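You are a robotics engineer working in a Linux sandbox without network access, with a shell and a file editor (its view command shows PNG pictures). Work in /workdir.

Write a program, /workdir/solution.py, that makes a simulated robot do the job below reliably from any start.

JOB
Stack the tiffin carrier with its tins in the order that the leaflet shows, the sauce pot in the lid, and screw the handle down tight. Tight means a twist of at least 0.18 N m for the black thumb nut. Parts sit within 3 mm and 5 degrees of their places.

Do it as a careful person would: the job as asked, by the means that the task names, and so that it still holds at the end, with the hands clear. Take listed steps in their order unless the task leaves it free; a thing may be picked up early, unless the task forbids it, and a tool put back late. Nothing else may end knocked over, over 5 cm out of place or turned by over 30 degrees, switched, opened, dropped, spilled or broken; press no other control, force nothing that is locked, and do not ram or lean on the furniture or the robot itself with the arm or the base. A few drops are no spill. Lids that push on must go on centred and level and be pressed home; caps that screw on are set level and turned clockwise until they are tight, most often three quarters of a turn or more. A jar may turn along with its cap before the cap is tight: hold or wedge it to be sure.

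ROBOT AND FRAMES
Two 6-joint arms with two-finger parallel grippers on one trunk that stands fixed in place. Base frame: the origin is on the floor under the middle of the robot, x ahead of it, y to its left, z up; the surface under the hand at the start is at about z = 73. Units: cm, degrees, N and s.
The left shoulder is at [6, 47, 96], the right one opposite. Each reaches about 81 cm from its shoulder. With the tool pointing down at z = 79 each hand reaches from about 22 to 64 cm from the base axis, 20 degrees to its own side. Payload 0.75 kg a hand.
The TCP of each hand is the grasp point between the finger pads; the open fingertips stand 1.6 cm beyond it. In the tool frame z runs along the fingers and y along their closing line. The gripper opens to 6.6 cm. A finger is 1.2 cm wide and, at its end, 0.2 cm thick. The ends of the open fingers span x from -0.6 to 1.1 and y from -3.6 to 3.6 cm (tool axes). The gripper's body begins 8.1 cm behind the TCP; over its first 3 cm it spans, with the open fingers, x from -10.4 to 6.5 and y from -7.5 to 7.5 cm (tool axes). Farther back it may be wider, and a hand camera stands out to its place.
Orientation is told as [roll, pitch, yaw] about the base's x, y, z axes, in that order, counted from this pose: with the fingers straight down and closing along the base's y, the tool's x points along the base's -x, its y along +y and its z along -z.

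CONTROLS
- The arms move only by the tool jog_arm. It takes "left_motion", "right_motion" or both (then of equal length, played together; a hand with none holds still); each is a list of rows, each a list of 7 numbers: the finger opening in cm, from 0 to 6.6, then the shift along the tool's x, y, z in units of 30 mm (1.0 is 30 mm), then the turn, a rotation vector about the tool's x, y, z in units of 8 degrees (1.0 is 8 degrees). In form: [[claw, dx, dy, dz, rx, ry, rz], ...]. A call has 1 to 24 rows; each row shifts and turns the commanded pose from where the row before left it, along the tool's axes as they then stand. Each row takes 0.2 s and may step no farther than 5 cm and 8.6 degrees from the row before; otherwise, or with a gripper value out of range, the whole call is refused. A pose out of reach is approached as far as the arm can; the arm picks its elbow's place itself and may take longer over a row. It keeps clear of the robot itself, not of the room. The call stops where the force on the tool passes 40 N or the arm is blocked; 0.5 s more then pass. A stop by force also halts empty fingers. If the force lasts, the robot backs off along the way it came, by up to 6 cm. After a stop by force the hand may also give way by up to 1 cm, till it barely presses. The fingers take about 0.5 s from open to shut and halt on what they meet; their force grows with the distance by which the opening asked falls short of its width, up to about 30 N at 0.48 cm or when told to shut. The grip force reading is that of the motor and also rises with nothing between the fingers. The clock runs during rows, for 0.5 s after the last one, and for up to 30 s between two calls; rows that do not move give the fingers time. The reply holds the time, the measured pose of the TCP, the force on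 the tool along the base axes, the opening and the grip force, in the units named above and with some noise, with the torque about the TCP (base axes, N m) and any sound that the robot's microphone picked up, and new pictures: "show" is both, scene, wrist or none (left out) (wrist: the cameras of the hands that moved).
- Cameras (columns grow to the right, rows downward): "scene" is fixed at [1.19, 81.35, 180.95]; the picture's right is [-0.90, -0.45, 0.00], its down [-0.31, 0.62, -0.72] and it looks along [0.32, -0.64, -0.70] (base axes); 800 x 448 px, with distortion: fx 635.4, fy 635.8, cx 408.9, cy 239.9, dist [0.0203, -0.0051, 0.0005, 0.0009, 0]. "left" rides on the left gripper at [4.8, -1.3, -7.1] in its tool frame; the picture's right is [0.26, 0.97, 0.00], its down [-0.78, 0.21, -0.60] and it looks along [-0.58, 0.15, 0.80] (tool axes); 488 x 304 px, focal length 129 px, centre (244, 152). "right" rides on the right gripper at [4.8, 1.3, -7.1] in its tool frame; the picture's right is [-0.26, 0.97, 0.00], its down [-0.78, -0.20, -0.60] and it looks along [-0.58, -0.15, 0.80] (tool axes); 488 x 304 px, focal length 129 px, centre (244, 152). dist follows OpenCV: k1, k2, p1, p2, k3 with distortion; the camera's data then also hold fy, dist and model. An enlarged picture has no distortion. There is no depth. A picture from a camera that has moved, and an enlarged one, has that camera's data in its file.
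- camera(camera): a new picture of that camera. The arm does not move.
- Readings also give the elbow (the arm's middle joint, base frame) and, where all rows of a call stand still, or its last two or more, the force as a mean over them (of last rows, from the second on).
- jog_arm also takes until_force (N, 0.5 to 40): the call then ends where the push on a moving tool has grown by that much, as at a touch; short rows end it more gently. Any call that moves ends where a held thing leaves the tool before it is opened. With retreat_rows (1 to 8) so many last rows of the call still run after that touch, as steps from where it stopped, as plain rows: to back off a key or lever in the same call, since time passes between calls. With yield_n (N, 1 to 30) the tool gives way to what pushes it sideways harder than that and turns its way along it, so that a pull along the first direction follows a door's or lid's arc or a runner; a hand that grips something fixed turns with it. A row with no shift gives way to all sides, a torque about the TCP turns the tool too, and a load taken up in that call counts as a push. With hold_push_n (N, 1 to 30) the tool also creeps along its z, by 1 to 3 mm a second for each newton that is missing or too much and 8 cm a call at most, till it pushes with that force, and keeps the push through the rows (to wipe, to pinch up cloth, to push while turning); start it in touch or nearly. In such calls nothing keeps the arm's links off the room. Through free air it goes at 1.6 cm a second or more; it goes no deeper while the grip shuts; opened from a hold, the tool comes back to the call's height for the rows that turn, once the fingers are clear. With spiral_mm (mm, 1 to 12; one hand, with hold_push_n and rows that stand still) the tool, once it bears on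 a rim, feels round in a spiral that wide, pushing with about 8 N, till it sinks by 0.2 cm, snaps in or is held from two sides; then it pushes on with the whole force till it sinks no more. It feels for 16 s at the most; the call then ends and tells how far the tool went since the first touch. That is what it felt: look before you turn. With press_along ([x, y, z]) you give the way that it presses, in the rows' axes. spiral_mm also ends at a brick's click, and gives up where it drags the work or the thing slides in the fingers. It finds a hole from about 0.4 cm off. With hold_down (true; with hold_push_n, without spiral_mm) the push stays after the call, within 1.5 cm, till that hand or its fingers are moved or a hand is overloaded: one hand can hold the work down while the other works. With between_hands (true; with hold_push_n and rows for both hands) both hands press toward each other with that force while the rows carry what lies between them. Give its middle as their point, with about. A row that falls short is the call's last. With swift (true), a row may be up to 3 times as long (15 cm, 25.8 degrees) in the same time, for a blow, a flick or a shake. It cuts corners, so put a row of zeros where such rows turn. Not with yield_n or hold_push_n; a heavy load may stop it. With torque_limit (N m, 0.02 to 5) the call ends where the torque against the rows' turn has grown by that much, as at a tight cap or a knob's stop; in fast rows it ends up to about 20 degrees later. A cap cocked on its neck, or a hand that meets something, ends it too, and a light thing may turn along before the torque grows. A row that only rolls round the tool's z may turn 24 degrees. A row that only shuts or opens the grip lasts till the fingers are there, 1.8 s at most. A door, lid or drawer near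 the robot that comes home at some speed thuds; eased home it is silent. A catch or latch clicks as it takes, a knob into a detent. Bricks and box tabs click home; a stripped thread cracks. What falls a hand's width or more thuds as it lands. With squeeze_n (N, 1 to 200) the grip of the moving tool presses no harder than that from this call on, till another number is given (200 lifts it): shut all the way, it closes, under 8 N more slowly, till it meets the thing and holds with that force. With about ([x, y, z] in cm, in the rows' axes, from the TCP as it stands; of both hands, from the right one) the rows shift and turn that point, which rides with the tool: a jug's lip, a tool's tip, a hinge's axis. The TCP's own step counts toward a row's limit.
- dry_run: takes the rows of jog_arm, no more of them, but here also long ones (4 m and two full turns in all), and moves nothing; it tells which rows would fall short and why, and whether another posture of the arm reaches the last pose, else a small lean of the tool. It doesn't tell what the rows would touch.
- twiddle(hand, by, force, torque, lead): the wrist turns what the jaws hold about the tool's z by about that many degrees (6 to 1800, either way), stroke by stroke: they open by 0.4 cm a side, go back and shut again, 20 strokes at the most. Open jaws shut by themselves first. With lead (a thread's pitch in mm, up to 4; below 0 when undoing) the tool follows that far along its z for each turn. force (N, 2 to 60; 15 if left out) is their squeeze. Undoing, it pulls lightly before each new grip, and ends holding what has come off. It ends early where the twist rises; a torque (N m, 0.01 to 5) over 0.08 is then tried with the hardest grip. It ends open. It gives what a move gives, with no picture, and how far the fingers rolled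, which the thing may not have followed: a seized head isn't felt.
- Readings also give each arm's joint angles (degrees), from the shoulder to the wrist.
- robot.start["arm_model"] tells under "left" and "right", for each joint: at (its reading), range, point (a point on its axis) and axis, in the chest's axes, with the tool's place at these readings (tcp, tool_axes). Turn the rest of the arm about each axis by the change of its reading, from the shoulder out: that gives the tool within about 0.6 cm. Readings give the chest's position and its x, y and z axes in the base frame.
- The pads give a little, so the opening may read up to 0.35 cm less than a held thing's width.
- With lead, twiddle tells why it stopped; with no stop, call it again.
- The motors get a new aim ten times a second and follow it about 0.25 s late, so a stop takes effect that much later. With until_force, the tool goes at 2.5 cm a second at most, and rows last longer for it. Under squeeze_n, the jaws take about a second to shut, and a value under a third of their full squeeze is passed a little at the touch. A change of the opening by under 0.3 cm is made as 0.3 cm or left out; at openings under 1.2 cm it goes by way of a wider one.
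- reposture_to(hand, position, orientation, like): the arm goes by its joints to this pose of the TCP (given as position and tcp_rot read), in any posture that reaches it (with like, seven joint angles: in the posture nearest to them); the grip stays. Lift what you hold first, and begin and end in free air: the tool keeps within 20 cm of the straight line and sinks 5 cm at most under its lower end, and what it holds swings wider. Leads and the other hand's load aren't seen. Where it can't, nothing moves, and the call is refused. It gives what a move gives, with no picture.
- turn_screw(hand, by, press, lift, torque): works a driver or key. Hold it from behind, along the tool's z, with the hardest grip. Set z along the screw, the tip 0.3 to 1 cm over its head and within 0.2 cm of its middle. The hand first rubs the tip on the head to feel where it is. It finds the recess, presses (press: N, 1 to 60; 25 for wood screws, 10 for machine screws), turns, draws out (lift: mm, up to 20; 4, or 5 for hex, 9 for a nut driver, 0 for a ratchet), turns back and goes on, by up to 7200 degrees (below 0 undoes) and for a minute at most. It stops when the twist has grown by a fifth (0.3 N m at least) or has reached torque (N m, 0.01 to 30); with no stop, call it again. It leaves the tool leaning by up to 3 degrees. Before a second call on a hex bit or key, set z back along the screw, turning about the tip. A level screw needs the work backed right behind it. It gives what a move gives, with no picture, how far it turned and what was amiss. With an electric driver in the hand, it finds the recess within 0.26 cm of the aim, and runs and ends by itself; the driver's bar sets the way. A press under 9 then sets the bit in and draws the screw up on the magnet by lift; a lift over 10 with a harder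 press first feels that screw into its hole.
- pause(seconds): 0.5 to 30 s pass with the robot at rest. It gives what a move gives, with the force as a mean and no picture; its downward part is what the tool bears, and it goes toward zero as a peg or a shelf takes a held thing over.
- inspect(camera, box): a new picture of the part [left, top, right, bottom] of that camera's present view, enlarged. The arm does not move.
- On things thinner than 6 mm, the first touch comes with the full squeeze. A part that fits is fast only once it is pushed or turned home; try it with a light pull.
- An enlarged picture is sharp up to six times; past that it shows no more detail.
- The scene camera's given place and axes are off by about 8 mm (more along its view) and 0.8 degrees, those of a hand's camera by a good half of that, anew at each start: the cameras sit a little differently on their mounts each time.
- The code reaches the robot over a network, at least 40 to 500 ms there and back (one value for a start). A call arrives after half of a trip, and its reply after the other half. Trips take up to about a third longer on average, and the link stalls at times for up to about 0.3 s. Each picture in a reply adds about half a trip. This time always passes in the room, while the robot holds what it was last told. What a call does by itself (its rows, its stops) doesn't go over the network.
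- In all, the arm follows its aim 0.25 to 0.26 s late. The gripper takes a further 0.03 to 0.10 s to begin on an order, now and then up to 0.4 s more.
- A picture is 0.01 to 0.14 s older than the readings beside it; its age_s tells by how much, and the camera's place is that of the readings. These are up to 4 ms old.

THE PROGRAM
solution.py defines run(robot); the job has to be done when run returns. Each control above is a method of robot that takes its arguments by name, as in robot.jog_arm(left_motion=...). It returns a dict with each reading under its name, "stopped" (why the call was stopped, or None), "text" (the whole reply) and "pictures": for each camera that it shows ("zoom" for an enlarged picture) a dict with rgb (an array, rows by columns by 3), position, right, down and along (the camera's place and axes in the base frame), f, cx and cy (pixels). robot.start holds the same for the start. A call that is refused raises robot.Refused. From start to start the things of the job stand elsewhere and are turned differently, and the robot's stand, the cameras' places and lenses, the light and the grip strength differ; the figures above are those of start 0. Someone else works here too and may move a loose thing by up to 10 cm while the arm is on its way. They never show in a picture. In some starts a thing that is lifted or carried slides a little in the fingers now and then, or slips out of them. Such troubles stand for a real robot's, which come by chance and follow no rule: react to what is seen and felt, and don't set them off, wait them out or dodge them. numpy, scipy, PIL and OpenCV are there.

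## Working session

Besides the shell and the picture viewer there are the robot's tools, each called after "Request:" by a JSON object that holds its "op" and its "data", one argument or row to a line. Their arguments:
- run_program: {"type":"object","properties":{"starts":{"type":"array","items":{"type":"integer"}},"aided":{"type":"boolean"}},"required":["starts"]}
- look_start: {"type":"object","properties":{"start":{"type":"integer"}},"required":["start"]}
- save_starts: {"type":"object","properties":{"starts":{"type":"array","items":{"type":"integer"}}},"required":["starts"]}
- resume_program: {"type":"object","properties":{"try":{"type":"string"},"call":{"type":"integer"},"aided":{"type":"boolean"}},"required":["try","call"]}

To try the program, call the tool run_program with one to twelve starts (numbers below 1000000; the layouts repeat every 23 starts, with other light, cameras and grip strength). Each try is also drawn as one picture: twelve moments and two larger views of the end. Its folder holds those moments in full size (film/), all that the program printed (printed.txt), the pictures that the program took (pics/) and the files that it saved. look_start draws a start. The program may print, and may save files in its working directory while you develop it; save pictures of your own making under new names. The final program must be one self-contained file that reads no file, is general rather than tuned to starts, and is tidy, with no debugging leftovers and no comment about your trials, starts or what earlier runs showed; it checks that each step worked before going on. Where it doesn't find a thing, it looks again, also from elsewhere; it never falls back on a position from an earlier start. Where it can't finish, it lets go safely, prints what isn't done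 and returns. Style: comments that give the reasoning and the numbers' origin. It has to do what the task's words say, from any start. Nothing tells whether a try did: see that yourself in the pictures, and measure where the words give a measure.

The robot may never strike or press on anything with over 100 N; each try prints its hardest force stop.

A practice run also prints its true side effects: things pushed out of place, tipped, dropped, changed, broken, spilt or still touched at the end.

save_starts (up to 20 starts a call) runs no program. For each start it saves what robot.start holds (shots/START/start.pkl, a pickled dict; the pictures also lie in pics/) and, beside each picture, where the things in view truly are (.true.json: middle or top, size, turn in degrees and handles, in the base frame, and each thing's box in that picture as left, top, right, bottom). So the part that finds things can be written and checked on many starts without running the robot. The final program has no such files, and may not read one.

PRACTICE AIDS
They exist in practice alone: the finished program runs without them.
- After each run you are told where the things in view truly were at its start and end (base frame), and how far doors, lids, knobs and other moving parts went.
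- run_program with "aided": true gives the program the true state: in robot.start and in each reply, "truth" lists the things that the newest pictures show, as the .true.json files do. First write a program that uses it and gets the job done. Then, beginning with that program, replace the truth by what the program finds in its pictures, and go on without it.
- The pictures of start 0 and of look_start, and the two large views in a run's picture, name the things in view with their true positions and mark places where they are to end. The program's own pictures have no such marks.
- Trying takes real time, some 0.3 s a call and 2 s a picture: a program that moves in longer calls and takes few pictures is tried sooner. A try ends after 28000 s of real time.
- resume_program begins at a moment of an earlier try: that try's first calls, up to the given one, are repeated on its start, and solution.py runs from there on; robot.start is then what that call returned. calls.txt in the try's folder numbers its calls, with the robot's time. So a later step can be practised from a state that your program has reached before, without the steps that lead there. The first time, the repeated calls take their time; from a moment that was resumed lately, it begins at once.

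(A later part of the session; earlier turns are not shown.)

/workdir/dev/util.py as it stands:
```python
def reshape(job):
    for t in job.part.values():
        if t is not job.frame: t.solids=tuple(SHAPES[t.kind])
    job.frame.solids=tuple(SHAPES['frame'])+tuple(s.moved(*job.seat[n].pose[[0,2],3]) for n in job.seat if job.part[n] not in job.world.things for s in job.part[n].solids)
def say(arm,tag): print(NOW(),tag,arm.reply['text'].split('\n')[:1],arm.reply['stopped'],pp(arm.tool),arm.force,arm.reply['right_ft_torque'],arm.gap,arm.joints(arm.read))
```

View /workdir/pics/a.png

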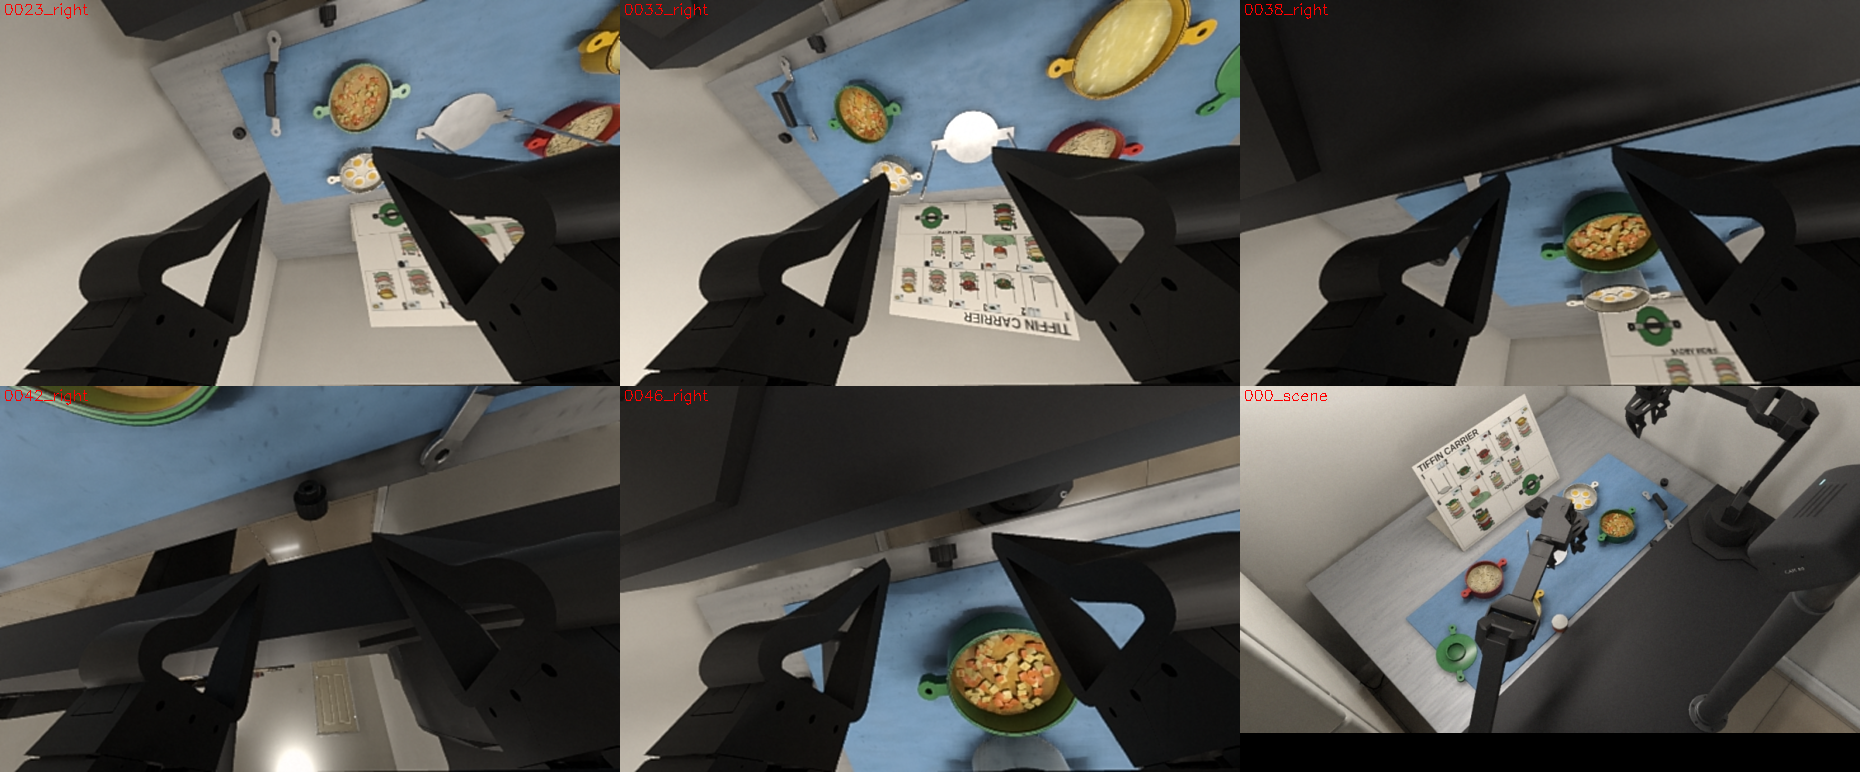

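```bash
cd /workdir && wc -l src/*.py dev/harness.py dev/util.py && cat src/1_geometry.py src/2_kinematics.py src/3_shapes.py
```

```text
  102 src/1_geometry.py
   95 src/2_kinematics.py
  202 src/3_shapes.py
  118 src/4_pictures.py
  148 src/5_world.py
  166 src/6_finding.py
  166 src/7_arm.py
  108 src/8_room.py
  195 src/9a_scout.py
  117 src/9b_plans.py
   82 src/9c_worker.py
  241 src/9d_fitter.py
   93 src/9e_nuts.py
   52 dev/harness.py
    5 dev/util.py
 1890 total
"""Stacks the tiffin carrier as the leaflet shows and screws its handle down."""
import collections
import copy
import functools
import itertools

import cv2
import numpy as np
from scipy import fft
from scipy.optimize import linear_sum_assignment
from scipy.spatial.transform import Rotation


class Trouble(Exception):
    """A step did not work; the text says which."""


# ---------------------------------------------------------------------------
# Geometry. Poses are 4 x 4 matrices; units are cm and degrees throughout.
# ---------------------------------------------------------------------------

RAD = np.pi / 180
UP = np.array([0., 0., 1.])


def shift(x=0., y=0., z=0.):
    pose = np.eye(4)
    pose[:3, 3] = x, y, z
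    return pose


def _turn(degrees, i, j):
    pose = np.eye(4)
    pose[i, i] = pose[j, j] = np.cos(degrees * RAD)
    pose[j, i] = np.sin(degrees * RAD)
    pose[i, j] = -pose[j, i]
    return pose


def turn_x(degrees):
    return _turn(degrees, 1, 2)


def turn_y(degrees):
    return _turn(degrees, 2, 0)


def turn_z(degrees):
    return _turn(degrees, 0, 1)


def inv(pose):
    out = np.eye(4)
    out[:3, :3] = pose[:3, :3].T
    out[:3, 3] = -out[:3, :3] @ pose[:3, 3]
    return out


def carry(pose, points):
    return np.asarray(points, float) @ pose[:3, :3].T + pose[:3, 3]


def from_vector(v):
    """The pose of six numbers: a shift and a rotation vector."""
    pose = shift(*v[:3])
    pose[:3, :3] = cv2.Rodrigues(np.asarray(v[3:], float) * RAD)[0]
    return pose


def to_vector(pose):
    return np.r_[pose[:3, 3], Rotation.from_matrix(pose[:3, :3]).as_rotvec() / RAD]


def twists(pose, points, axes):
    """How `pose` moves, in its own axes, per degree about each axis through each point."""
    linear = np.cross(axes, pose[:3, 3] - points) * RAD
    return np.c_[linear @ pose[:3, :3], axes @ pose[:3, :3]].T


def frame_twists(pose, frame):
    """How `pose` moves, in its own axes, per shift and turn in the axes of `frame`."""
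    slides = np.r_[pose[:3, :3].T @ frame[:3, :3], np.zeros((3, 3))]
    return np.c_[slides, twists(pose, frame[:3, 3], frame[:3, :3].T)]


def heading(pose):
    return np.arctan2(pose[1, 0], pose[0, 0]) / RAD


def tilt(pose):
    return np.arccos(np.clip(pose[2, 2], -1, 1)) / RAD


def upright(pose):
    return shift(*pose[:3, 3]) @ turn_z(heading(pose))


def apart(a, b):
    """The distance between two poses as seen from above."""
    return np.linalg.norm(a[:2, 3] - b[:2, 3])


# ---------------------------------------------------------------------------
# The arms' kinematics
# ---------------------------------------------------------------------------

DOWN = np.diag([-1., 1., -1., 1.])      # the tool's axes at roll = pitch = yaw = 0
FLANGE = turn_y(-90) @ DOWN
# Link lengths from the robot's arm_model: the elbow lies 30 above and 6 ahead
# of the shoulder, the wrist 30 beyond the elbow, the TCP 20 beyond the wrist.
UPPER, CRANK, FOREARM, HAND = 30., 6., 30., 20.
# The joints' ranges less a margin. The elbow and the wrist also stay 14
# degrees from straight, where a small step of the tool is a large one of a joint.
JOINT_LOW = np.array([-120., -95., 25., -165., 14., -168.])
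JOINT_HIGH = np.array([120., 66., 170., 165., 120., 168.])


class Linkage:
    """An arm as its readings tell it, and the errors that put it elsewhere."""

    # Expected errors: six joint zeros (mostly in the wrist), the shoulder's place,
    # and the camera's place and aim on its mount, as the robot's data give them.
    SPREAD = np.array([.6, .6, .6, 2., 1.5, 2.3] + [.4] * 3 + [.4] * 3 + [.5] * 3)

    def __init__(self, shoulder, mount):
        self.shoulder = np.asarray(shoulder, float)
        self.mount = mount
        self.errors, self._cache = np.zeros(15), {}

    def chain(self, q):
        """The tool's pose at joint angles q, with a point on each joint's axis and that axis."""
        waist = shift(*self.shoulder) @ turn_z(q[0]) @ turn_y(q[1])
        elbow = waist @ shift(CRANK, 0, UPPER) @ turn_y(q[2] - 90)
        wrist = elbow @ shift(FOREARM) @ turn_x(q[3]) @ turn_y(q[4])
        tool = wrist @ turn_x(q[5]) @ shift(HAND) @ FLANGE
        points = np.array([f[:3, 3] for f in (waist, waist, elbow, wrist, wrist, wrist)])
        axes = np.array([UP, waist[:3, 1], elbow[:3, 1], elbow[:3, 0], wrist[:3, 1], wrist[:3, 0]])
        return tool, points, axes

    def forward(self, q):
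        return self.chain(q)[0]

    def joints(self, tool):
        """Joint angles for a tool pose, elbow up; beyond reach, those of the straight arm."""
        flange = tool[:3, :3] @ FLANGE[:3, :3].T
        wrist = tool[:3, 3] - HAND * flange[:, 0] - self.shoulder
        upper, crank = np.hypot(UPPER, CRANK), np.arctan2(CRANK, UPPER)
        span = np.clip(np.linalg.norm(wrist), 2., upper + FOREARM - 1e-6)
        rise = np.arctan2(wrist[2], np.hypot(wrist[0], wrist[1]))
        rise += np.arccos((upper ** 2 + span ** 2 - FOREARM ** 2) / (2 * upper * span))
        bend = np.arccos((span ** 2 - upper ** 2 - FOREARM ** 2) / (2 * upper * FOREARM))
        q = np.array([np.arctan2(wrist[1], wrist[0]), np.pi / 2 - rise - crank, bend + crank]) / RAD
        m = (turn_z(q[0]) @ turn_y(q[1] + q[2] - 90))[:3, :3].T @ flange
        return np.r_[q, np.arctan2(m[1, 0], -m[2, 0]) / RAD, np.arccos(np.clip(m[0, 0], -1, 1)) / RAD,
                     np.arctan2(m[0, 1], m[0, 2]) / RAD]

    def slack(self, tool):
        """Degrees between a tool pose and the nearest joint limit; below 0 it is out of reach."""
        q = self.joints(tool)
        return min((q - JOINT_LOW).min(), (JOINT_HIGH - q).min())

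    def _real(self, read):
        key = read.tobytes() + self.errors.tobytes()
        if key not in self._cache:
            q = self.joints(read)
            tool, points, axes = self.chain(q + self.errors[:6])
            if len(self._cache) > 500:
                self._cache.clear()
            self._cache[key] = shift(*self.errors[6:9]) @ tool @ inv(self.forward(q)) @ read, points, axes
        return self._cache[key]

    def true(self, read):
        """Where the tool really is when it reads so."""
        return self._real(read)[0]

    def as_read(self, true):
        """What the tool reads when it really is there."""
        read = true
        for _ in range(3):
            read = read @ inv(self.true(read)) @ true
        return read

    def ease(self, true):
        """The slack with which the tool gets to a real pose."""
        too_far = np.linalg.norm(carry(true, [0, 0, -HAND]) - self.shoulder) > 63
        return -99. if too_far or self.slack(true) < -20 else self.slack(self.as_read(true))

    def lens(self):
        """The camera's real pose in the tool's frame."""
        return self.mount @ from_vector(self.errors[9:])

    def error_twists(self, pose, read):
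        """How something at `pose` that rides on the tool moves with the first nine errors."""
        _, points, axes = self._real(read)
        return np.c_[twists(pose, points, axes), frame_twists(pose, np.eye(4))[:, :3]]


# ---------------------------------------------------------------------------
# The parts' shapes. Sizes were measured in close-up pictures. Each part's
# origin is the middle of its underside, and x runs through its ears.
# ---------------------------------------------------------------------------

def _between(start, step, low, high):
    """Where the lines start + t * step enter and leave the span from low to high."""
    step = np.where(np.abs(step) < 1e-9, 1e-9, step)
    a, b = (low - start) / step, (high - start) / step
    return np.minimum(a, b), np.maximum(a, b)


def _within(start, step, radius):
    """Where the lines start + t * step enter and leave a cylinder round the z axis."""
    a = (step[:, :2] ** 2).sum(1) + 1e-12
    b = (start[:, :2] * step[:, :2]).sum(1)
    square = b * b - a * ((start[:, :2] ** 2).sum(1) - radius ** 2)
    root = np.sqrt(np.maximum(square, 0))
    return np.where(square > 0, (-b - root) / a, 9.), np.where(square > 0, (-b + root) / a, -9.)


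class Cylinder:
    """Upright, perhaps bored. `edges` names what counts: top, far side of the top, bottom, sides, hole."""

    def __init__(self, radius, low, high, x=0., bore=0., edges="tbsh"):
        self.radius, self.low, self.high, self.bore, self.edges = radius, low, high, bore, edges
        self.foot = np.array([x, 0., 0.])

    def lines(self, eye, step):
        """Points on the edges, about `step` apart, and the edges' directions there."""
        x, y, _ = eye - self.foot
        for key, radius, z in (("t", self.radius, self.high), ("f", self.radius, self.high),
                               ("b", self.radius, self.low), ("h", self.bore, self.high)):
            if key in self.edges and radius:
                a = np.linspace(0, 2 * np.pi, int(6 + 2 * np.pi * radius / step), endpoint=False)
                a = a[x * np.cos(a) + y * np.sin(a) < radius] if key == "f" else a
                yield (self.foot + np.c_[radius * np.cos(a), radius * np.sin(a), np.full_like(a, z)],
                       np.c_[-np.sin(a), np.cos(a), 0 * a])
        if "s" in self.edges and np.hypot(x, y) > self.radius:
            z = np.linspace(self.low, self.high, int(4 + (self.high - self.low) / step))[1:-1]
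            for side in (1, -1):
                a = np.arctan2(y, x) + side * np.arccos(self.radius / np.hypot(x, y))
                yield (self.foot + self.radius * np.array([np.cos(a), np.sin(a), 0]) + np.outer(z, UP),
                       np.tile(UP, (len(z), 1)))

    def hides(self, points, eye, grow):
        start, step = points - self.foot, eye - points
        enter, leave = _between(start[:, 2], step[:, 2], self.low - grow, self.high + grow)
        a, b = _within(start, step, self.radius + grow)
        enter, leave = np.maximum(np.maximum(enter, a), 0), np.minimum(np.minimum(leave, b), 1)
        a, b = _within(start, step, self.bore - grow) if self.bore > max(grow, 0) else (9., -9.)
        return (enter < leave) & ((enter < a) | (leave > b))

    def distance(self, points):
        r = np.linalg.norm(points[:, :2] - self.foot[:2], axis=1)
        side = np.maximum(r - self.radius, self.bore - r if self.bore else -9.)
        end = np.maximum(self.low - points[:, 2], points[:, 2] - self.high)
        return np.hypot(np.maximum(side, 0), np.maximum(end, 0))

    def moved(self, x, z):
        return Cylinder(self.radius, self.low + z, self.high + z, self.foot[0] + x, self.bore, self.edges)

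    def skin(self):
        """Points on the side and the top, a centimetre apart at the most."""
        rings = [(self.radius, z) for z in np.linspace(self.low, self.high, int(2 + self.high - self.low))]
        rings += [(radius, self.high) for radius in np.arange(self.radius - 1, self.bore, -1)]
        return self.foot + [[radius * np.cos(a), radius * np.sin(a), z] for radius, z in rings
                            for a in np.linspace(0, 2 * np.pi, int(2 + 7 * radius), endpoint=False)]


class Block:
    """A box given by its spans in the frame `pose`. `edges` names the axes whose edges show."""

    def __init__(self, x, y, z, pose=np.eye(4), edges="xyz"):
        spans = np.array([x, y, z], float)
        self.pose = pose @ shift(*spans.mean(1))
        self.half, self.edges = np.abs(spans[:, 1] - spans[:, 0]) / 2, edges

    def lines(self, eye, step):
        for axis, a, b in itertools.product(range(3), (1, -1), (1, -1)):
            if "xyz"[axis] in self.edges:
                t = np.linspace(-1, 1, int(4 + 2 * self.half[axis] / step))[1:-1]
                points = np.roll(np.c_[t, np.full_like(t, a), np.full_like(t, b)], axis, 1) * self.half
                yield carry(self.pose, points), np.tile(self.pose[:3, axis], (len(t), 1))

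    def hides(self, points, eye, grow):
        start = carry(inv(self.pose), points)
        enter, leave = _between(start, carry(inv(self.pose), eye) - start, -self.half - grow, self.half + grow)
        return np.maximum(enter.max(1), 0) < np.minimum(leave.min(1), 1)

    def distance(self, points):
        return np.linalg.norm(np.maximum(np.abs(carry(inv(self.pose), points)) - self.half, 0), axis=1)

    def moved(self, x, z):
        return Block(*np.c_[-self.half, self.half], shift(x, 0, z) @ self.pose, self.edges)

    def skin(self, step=1.):
        grid = itertools.product(*(np.linspace(-h, h, int(2 + 2 * h / step)) for h in self.half))
        return carry(self.pose, list(grid))


class Bar(Block):
    """A block with rounded edges, of which only the silhouette shows."""

    def __init__(self, x, y, z, radius, pose=np.eye(4)):
        super().__init__(x, y, z, pose)
        self.radius = radius

    def lines(self, eye, step):
        for points, directions in Block(*np.c_[-self.half, self.half] + [self.radius, -self.radius]).lines(eye, step):
            normal = np.cross(directions[0], carry(inv(self.pose), eye) - points[0])
            normal *= np.sign(normal @ points[0]) / np.linalg.norm(normal)
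            if (normal * points[0] >= 0).all():
                yield carry(self.pose, points + self.radius * normal), directions @ self.pose[:3, :3].T

    def hides(self, points, eye, grow):
        return super().hides(points, eye, grow - .42 * self.radius)      # the largest box inside it

    def moved(self, x, z):
        return Bar(*np.c_[-self.half, self.half], self.radius, shift(x, 0, z) @ self.pose)


def outline(solids, eye, step, within=None):
    """The edge points of a shape that show from `eye`, with their directions."""
    found = [(p, d, np.full(len(p), i)) for i, solid in enumerate(solids) for p, d in solid.lines(eye, step)]
    points, directions, owner = (np.concatenate(column) for column in zip(*found))
    if within:
        keep = within(points)
        points, directions, owner = points[keep], directions[keep], owner[keep]
    keep = np.ones(len(points), bool)
    for i, solid in enumerate(solids):
        # Shrunk by 0.1 mm, a solid doesn't hide its own edges; where two solids meet there is no edge.
        keep &= ~solid.hides(points, eye, -.012) & ((owner == i) | (solid.distance(points) > .02))
    return points[keep], directions[keep]


BOARD_TOP = 73.8        # the table at 73, and 0.8 of board
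TABLE_TOP = 73.
ROD_X, ROD_TOP = 7.4, 18.5
RODS = np.array([[ROD_X, 0, 0], [-ROD_X, 0, 0]])
TIN_RADIUS, TIN_HEIGHT = 5.49, 3.6


def ears(low, high, root, edges="x"):
    return [solid for s in (1, -1) for solid in (
        Cylinder(1.095, low, high, x=s * ROD_X, bore=.368),
        Block((s * root, s * 6.8), (-.695, .695), (low, high), edges=edges))]


def handle_leg(s):
    return Block((-.2, .2), (-.69, .69), (.1, 4.3), pose=shift(s * 4.62, 0, .2) @ turn_y(-s * 23.3), edges="z")


SHAPES = {
    "board": [Block((-44, 44), (-17, 17), (0, .8), edges="xy")],
    "frame": [Cylinder(.3, .7, ROD_TOP, x=x, edges="ts") for x in RODS[:, 0]]
             + [Cylinder(5.6, .4, .8, edges="t"), Block((-8.5, 8.5), (-1.1, 1.1), (.4, .8), edges="xy")],
    "tin": [Cylinder(TIN_RADIUS, .2, TIN_HEIGHT, bore=5.2, edges="fbs"), Cylinder(5.25, 0, 2., edges="")]
           + ears(2.28, 3.3, 5.4),
    "lid": [Cylinder(5.59, .12, .42), Cylinder(2.6, .3, 1.6, bore=2.27, edges="tsh")] + ears(.13, .9, 5.42, "xy"),
    "pot": [Cylinder(2., 0, 1, edges="b"), Cylinder(2.2, .21, 2.2, edges="bs"), Cylinder(2.225, 2.1, 2.62, edges="fb")],
    "handle": [Bar((-3.25, 3.25), (-.85, .85), (3.65, 5.2), .3), handle_leg(1), handle_leg(-1)] + ears(0, .41, 4.5),
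    "nut": [Cylinder(1.3, .6, 2., bore=.32), Cylinder(.78, 0, .7, edges="bs")],
}

# A finger, as two convex pieces in the tool's frame with y counted from its pad:
# the tip's size is in the robot's data, the rest was measured in the hand's pictures.
FINGER = [np.array([[x, y, z] for x, thick, z in piece for y in (0, thick)]) for piece in (
    [(1.1, .25, 1.6), (-.6, .25, 1.6), (1.9, 1.7, -3.5), (-3., 1.7, -6.)],
    [(1.8, 2., -3.), (2.9, 2.2, -3.8), (3.3, 2.2, -5.), (3.1, 2.2, -8.1), (-3., 2.2, -8.1), (-3., 2.2, -6.)])]


def fingers(gap):
    return [(piece + [0, gap / 2, 0]) * [1, side, 1] for piece in FINGER for side in (1, -1)]


@functools.lru_cache(None)
def hand_blocks(gap, side):
    """The hand as blocks in the tool's frame: the fingers in slices, their rail, motor and both cameras."""
    blocks = [Block((-2.8, 2.8), (-7.5, 7.5), (-11.2, -8.1)), Block((-3.2, 3.2), (-3.6, 3.6), (-23, -11)),
              Block((-10.4, -2), (-2.4, 2.4), (-13.5, -8.4)), Block((3, 6.5), (side * -.4, side * 3), (-10, -6.5))]
    for x, thick, z in (((-.8, 1.2), .45, (1.6, .9)), ((-1.3, 1.5), .85, (.9, -.5)),
                        ((-2.1, 1.9), 1.55, (-.5, -3)), ((-3, 3.3), 2.2, (-3, -8.1))):
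        blocks += [Block(x, (s * gap / 2, s * (gap / 2 + thick)), z) for s in (1, -1)]
    return tuple(blocks)


@functools.lru_cache(None)
def skin(solids):
    return np.vstack([solid.skin() for solid in solids])


@functools.lru_cache(None)
def corners(blocks):
    return np.vstack([block.skin(99) for block in blocks])


@functools.lru_cache(None)
def bounds(solids):
    return Block(*np.c_[skin(solids).min(0) - .1, skin(solids).max(0) + .1])
```

```bash
cd /workdir && cat src/4_pictures.py src/5_world.py
```

```text
# ---------------------------------------------------------------------------
# Pictures, and fitting a shape to the edges in one
# ---------------------------------------------------------------------------

def camera_pose(data):
    u, _, v = np.linalg.svd(np.c_[data["right"], data["down"], data["along"]])
    pose = shift(*data["position"])
    pose[:3, :3] = u @ v
    return pose


class Picture:
    """A picture from a hand's camera, whole or enlarged."""

    def __init__(self, data, arm):
        self.rgb, self.f, self.arm, self.stance = data["rgb"], data["f"], arm, arm.stance
        self.centre = np.array([data["cx"], data["cy"]]) - .5
        self.read = camera_pose(data) @ inv(arm.mount)
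        # The root evens out the grain between dark and bright parts.
        self.smooth = cv2.GaussianBlur(16 * np.sqrt(self.rgb.astype(np.float32) + 8), (0, 0), .8)
        self.gap, self.free = arm.gap, self._beside_fingers(arm.gap)

    def _beside_fingers(self, gap):
        mask = np.zeros(self.rgb.shape[:2], np.uint8)
        for piece in fingers(gap):
            corners = self.pixels(carry(inv(self.arm.lens()), piece))
            cv2.fillConvexPoly(mask, cv2.convexHull(corners.astype(np.int32)), 1)
        # A margin of 2.5 degrees covers what isn't known of the camera's mount.
        return cv2.distanceTransform(1 - mask, cv2.DIST_L2, 3) > 2.5 * RAD * self.f

    def tool(self):
        return self.arm.true(self.read) @ self.stance.pose

    def camera(self):
        return self.tool() @ self.arm.lens()

    def pose_of(self, thing):
        """Where a thing was when the picture was taken."""
        return self.tool() @ thing.place.pose if thing.place.hand is self.arm else thing.pose

    def pixels(self, points):
        """The pixels of points given in the camera's frame."""
        return self.centre + self.f * points[:, :2] / np.maximum(points[:, 2:], .1)

    def shows(self, points):
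        pixels = self.pixels(points)
        inner = np.clip(pixels, 3, np.subtract(self.free.shape[::-1], 4))
        u, v = inner.astype(int).T
        # The camera sits 1.3 cm off the hand's middle: fingers that are open farther hide nothing between them.
        between = (np.abs(carry(self.arm.lens(), points)[:, 1]) < self.gap / 2) & (self.gap > 2.2)
        return (points[:, 2] > 1) & (inner == pixels).all(1) & (self.free[v, u] | between)

    def project(self, pose, points, directions):
        """Edge points in the camera's frame, their pixels and the edges' normals in the picture."""
        points = carry(pose, points)
        pixels = self.pixels(points)
        along = self.pixels(points + .01 * directions @ pose[:3, :3].T) - pixels
        along /= np.linalg.norm(along, axis=1, keepdims=True) + 1e-12
        return points, pixels, np.c_[-along[:, 1], along[:, 0]]

    def nearest_edges(self, pixels, normals, reach):
        """How far along each normal an edge lies, preferring strong and near ones, and a weight for it."""
        steps = np.arange(-reach - 2, reach + 2.1, .5)
        profile = 0
        for aside in (-1.2, 0, 1.2):
            line = (pixels + aside * normals[:, ::-1] * [1, -1])[:, None] + steps[:, None] * normals[:, None]
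            profile += cv2.remap(self.smooth, line.astype(np.float32), None, cv2.INTER_LINEAR,
                                 borderMode=cv2.BORDER_REPLICATE) / 3
        slope = np.linalg.norm(profile[:, 2:] - profile[:, :-2], axis=2)
        before, here, after, steps = slope[:, :-2], slope[:, 1:-1], slope[:, 2:], steps[2:-2]
        peak = (here >= before) & (here > after) & (here > 2.5)     # the grain gives slopes up to about 2
        best = (peak * here / (here + 12) * np.exp(-.5 * (steps / (.6 * reach)) ** 2)).argmax(1)
        before, here, after, peak = (a[np.arange(len(best)), best] for a in (before, here, after, peak))
        offset = steps[best] + .25 * (before - after) / np.minimum(before - 2 * here + after, -1e-6)
        return np.where(peak, offset, reach), peak * here / (here + 10)

    def fit(self, solids, pose, spread, reach, hidden=None):
        """Moves a shape, at `pose` in the camera's frame, onto the edges within `reach` pixels of it."""
        eye = inv(pose)[:3, 3]
        nearest = min(solid.distance(eye[None])[0] for solid in solids)
        points, directions = outline(solids, eye, max(2.5 * nearest / self.f, .03),
                                     lambda p: self.shows(carry(pose, p)))
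        if hidden and len(points):
            keep = ~hidden(points)
            points, directions = points[keep], directions[keep]
        # One point to three pixels, so that a far edge counts for no more than it shows.
        keep = np.unique(self.pixels(carry(pose, points)) // 3, axis=0, return_index=True)[1]
        points, directions = points[keep], directions[keep]
        if len(points) < 12:
            return None
        moved, prior = np.zeros(6), np.diag(1 / np.square(spread))
        for limit in np.geomspace(max(reach, 2), 2, 4 + int(3 * np.log2(max(reach, 2) / 2))):
            pose = pose @ from_vector(step) if moved.any() else pose
            seen, pixels, normals = self.project(pose, points, directions)
            offsets, weights = self.nearest_edges(pixels, normals, limit)
            across = np.c_[normals, -(normals * seen[:, :2]).sum(1) / seen[:, 2]] * self.f / seen[:, 2:]
            across = across @ pose[:3, :3]
            slopes = np.c_[across, np.cross(points, across) * RAD]
            step = np.zeros(6)
            for scale in (limit / 2, limit / 3, limit / 5, limit / 5):
                # An edge is found to about half a pixel; strays count less.
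                weighted = slopes.T * weights / (1 + ((offsets - slopes @ step) / scale) ** 2) / .5 ** 2
                step = np.linalg.solve(weighted @ slopes + prior, weighted @ offsets - prior @ moved)
            moved += step + 1e-12
        match = np.mean((np.abs(offsets - slopes @ step) < .8) & (weights > 0))
        return Fit(self, pose, weighted @ slopes, weighted @ offsets, step, match, points)


class Fit:
    """What one picture tells of a shape's pose: a quadratic cost round `pose` in the camera's frame."""

    def __init__(self, picture, pose, information, pull, step, match, points):
        self.picture, self.pose, self.match, self.points = picture, pose, match, points
        self.information = information + 1e-3 * np.eye(6)
        self.best = np.linalg.solve(self.information, pull + 1e-3 * step)
        self.found = pose @ from_vector(step)


# ---------------------------------------------------------------------------
# The world: the things' poses and the arms' errors, adjusted together to all
# that the pictures have shown. The joint readings repeat to a tenth of a
# millimetre but are off by millimetres and degrees; the pictures tell by how much.
# ---------------------------------------------------------------------------

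# How far a pose may be from its first guess: shifts in cm and turns in degrees, in its own axes.
FLAT = np.array([3, 3, .03, .15, .15, 20])      # on the board
LOOSE = np.array([3, 3, .6, 15, 15, 20])        # over its edge, or not yet known
HELD = np.array([.4, .4, .4, 5, 5, 5])          # in the fingers
STANCE = np.array([.03, .03, .03, .06, .06, .06])       # a tool, beyond what its arm's fifteen errors explain
BENT = np.array([.15, .15, .15, .6, .6, .6])        # the same under a load or a push


def on_board(pose):
    return shift(z=BOARD_TOP - pose[2, 3]) @ upright(pose)


class Place:
    """A pose that holds for a while: where a thing stands, how it sits in a hand, or a tool's local error."""

    def __init__(self, pose, spread, hand=None, guess=None):
        self.pose, self.spread, self.hand = pose, np.asarray(spread, float), hand
        self.guess = pose if guess is None else guess


class Thing:
    def __init__(self, name, kind, place=None):
        self.name, self.kind, self.place, self.solids = name, kind, place, tuple(SHAPES[kind])
        self.top = kind, name.split()[0], shift()       # what shows from above: its kind, colour and pose
        self.match = .7     # a true fit matches at least this share of its outline, a false one about .4

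    @property
    def pose(self):
        hand = self.place.hand
        return hand.tool @ self.place.pose if hand else self.place.pose


class Sighting:
    """A fit, with the weight that is left once its shared errors are allowed for."""

    def __init__(self, fit, place):
        self.pose, self.best, self.place, self.trust = fit.pose, fit.best, place, 1.
        picture, hand = fit.picture, place.hand
        self.viewer = (picture.arm, picture.read, picture.stance)
        self.holder = hand and (hand, hand.read, hand.stance)
        # The shapes hold to 0.15 mm. Blur shifts an outline by a quarter pixel, which reads as depth.
        ray = np.r_[inv(fit.pose)[:3, 3] - fit.points.mean(0), 0, 0, 0]
        size = np.sqrt(fit.points.var(0).sum())
        floor = np.diag([.015] * 3 + [.015 / size / RAD] * 3) ** 2
        floor += np.outer(ray, ray) * (ray @ ray) * (.25 / picture.f / size) ** 2
        self.information = np.linalg.inv(np.linalg.inv(fit.information) + floor)

    def linearise(self):
        """The misfit, and its slopes by all that it depends on."""
        arm, read, stance = self.viewer
        tool, pose = arm.true(read) @ stance.pose, self.place.pose
        movers = [(-1, arm, read, stance, tool)]
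        if self.place.hand is arm:
            pose, movers = tool @ pose, []
        elif self.holder:
            hand, read, stance = self.holder
            movers.append((1, hand, read, stance, hand.true(read) @ stance.pose))
            pose = movers[1][-1] @ pose
        camera = tool @ arm.lens()
        slopes = {self.place: np.eye(6), arm: np.c_[np.zeros((6, 9)), -frame_twists(pose, camera)]}
        for sign, mover, read, stance, frame in movers:
            slopes.setdefault(mover, np.zeros((6, 15)))[:, :9] = sign * mover.error_twists(pose, read)
            slopes[stance] = sign * frame_twists(pose, frame)
        return to_vector(inv(camera @ self.pose) @ pose) - self.best, slopes


class World:
    def __init__(self, arms):
        self.arms, self.things, self.board = arms, [], None
        self.sightings, self.lasting = [], None       # the first `lasting` sightings are kept for good

    def adjust(self, rounds=3):
        """Gauss-Newton over all errors and places; sightings that disagree with the rest lose weight."""
        for turn in range(rounds):
            terms = [s.linearise() for s in self.sightings]
            places = [p for p in dict.fromkeys(p for _, slopes in terms for p in slopes) if p not in self.arms]
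            spreads = [a.SPREAD for a in self.arms] + [p.spread for p in places]
            ends = np.cumsum([len(spread) for spread in spreads])
            index = dict(zip(self.arms + places, np.split(np.arange(ends[-1]), ends[:-1])))
            off = np.concatenate([a.errors for a in self.arms] + [to_vector(inv(p.guess) @ p.pose) for p in places])
            matrix = np.diag(np.concatenate(spreads) ** -2.)
            pull = -matrix @ off
            for sighting, (misfit, slopes) in zip(self.sightings, terms):
                if turn:
                    sighting.trust = 1 / (1 + misfit @ sighting.information @ misfit / 15)
                columns, slope = np.concatenate([index[p] for p in slopes]), np.hstack(list(slopes.values()))
                weighted = slope.T @ sighting.information * sighting.trust
                matrix[np.ix_(columns, columns)] += weighted @ slope
                pull[columns] -= weighted @ misfit
            step = np.linalg.solve(matrix, pull)
            for arm in self.arms:
                arm.errors += step[index[arm]]
            for place in places:
                place.pose = place.pose @ from_vector(step[index[place]])

    def fit(self, picture, thing, doubt, pose=None):
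        """Fits a thing that is within `doubt` cm of its pose (or of `pose`); other things may hide it."""
        camera = picture.camera()
        pose = picture.pose_of(thing) if pose is None else pose
        others = [(inv(o.pose), o.solids) for o in self.things if o not in (thing, self.board)]
        others += [(inv(arm.tool), arm.blocks()) for arm in self.arms
                   if arm is not picture.arm and picture.stance is picture.arm.stance]

        def hidden(points):
            covered = np.zeros(len(points), bool)
            for frame, solids in others:
                local, eye = carry(frame @ pose, points), carry(frame, camera[:3, 3])
                if bounds(solids).hides(local, eye, 0.).any():
                    for solid in solids:
                        covered |= solid.hides(local, eye, 0.)
            return covered

        spread = np.minimum(thing.place.spread + [0, 0, doubt, 2 * doubt, 2 * doubt, 0], np.repeat([1, 8], 3) * doubt)
        reach = min(doubt * picture.f / np.linalg.norm(camera[:3, 3] - pose[:3, 3]), 30)
        return picture.fit(thing.solids, inv(camera) @ pose, spread, reach, hidden)

    def trial(self, picture, thing, doubts, pose=None):
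        """Fits ever more narrowly, without any effect on what is known."""
        for doubt in doubts:
            fit = self.fit(picture, thing, doubt, pose)
            if not fit:
                break
            pose = picture.camera() @ fit.found
        return fit

    def refine(self, pictures, things, doubts, least=.5):
        """Fits things in all pictures, ever more narrowly, and keeps the fits that match `least` of the outline."""
        if self.lasting:
            del self.sightings[self.lasting:-40]
        earlier = len(self.sightings)
        for doubt in doubts:
            fits = [(self.fit(picture, thing, doubt), thing) for thing in things for picture in pictures]
            fits = [(fit, thing) for fit, thing in fits if fit and fit.match >= least]
            self.sightings[earlier:] = [Sighting(fit, thing.place) for fit, thing in fits]
            self.adjust()
        return [fit for fit, _ in fits]

    def inside(self, points):
        """How far within the board's edge points lie, seen from above."""
        return ([44, 17] - np.abs(carry(inv(self.board.pose), points)[..., :2])).min(-1)
```

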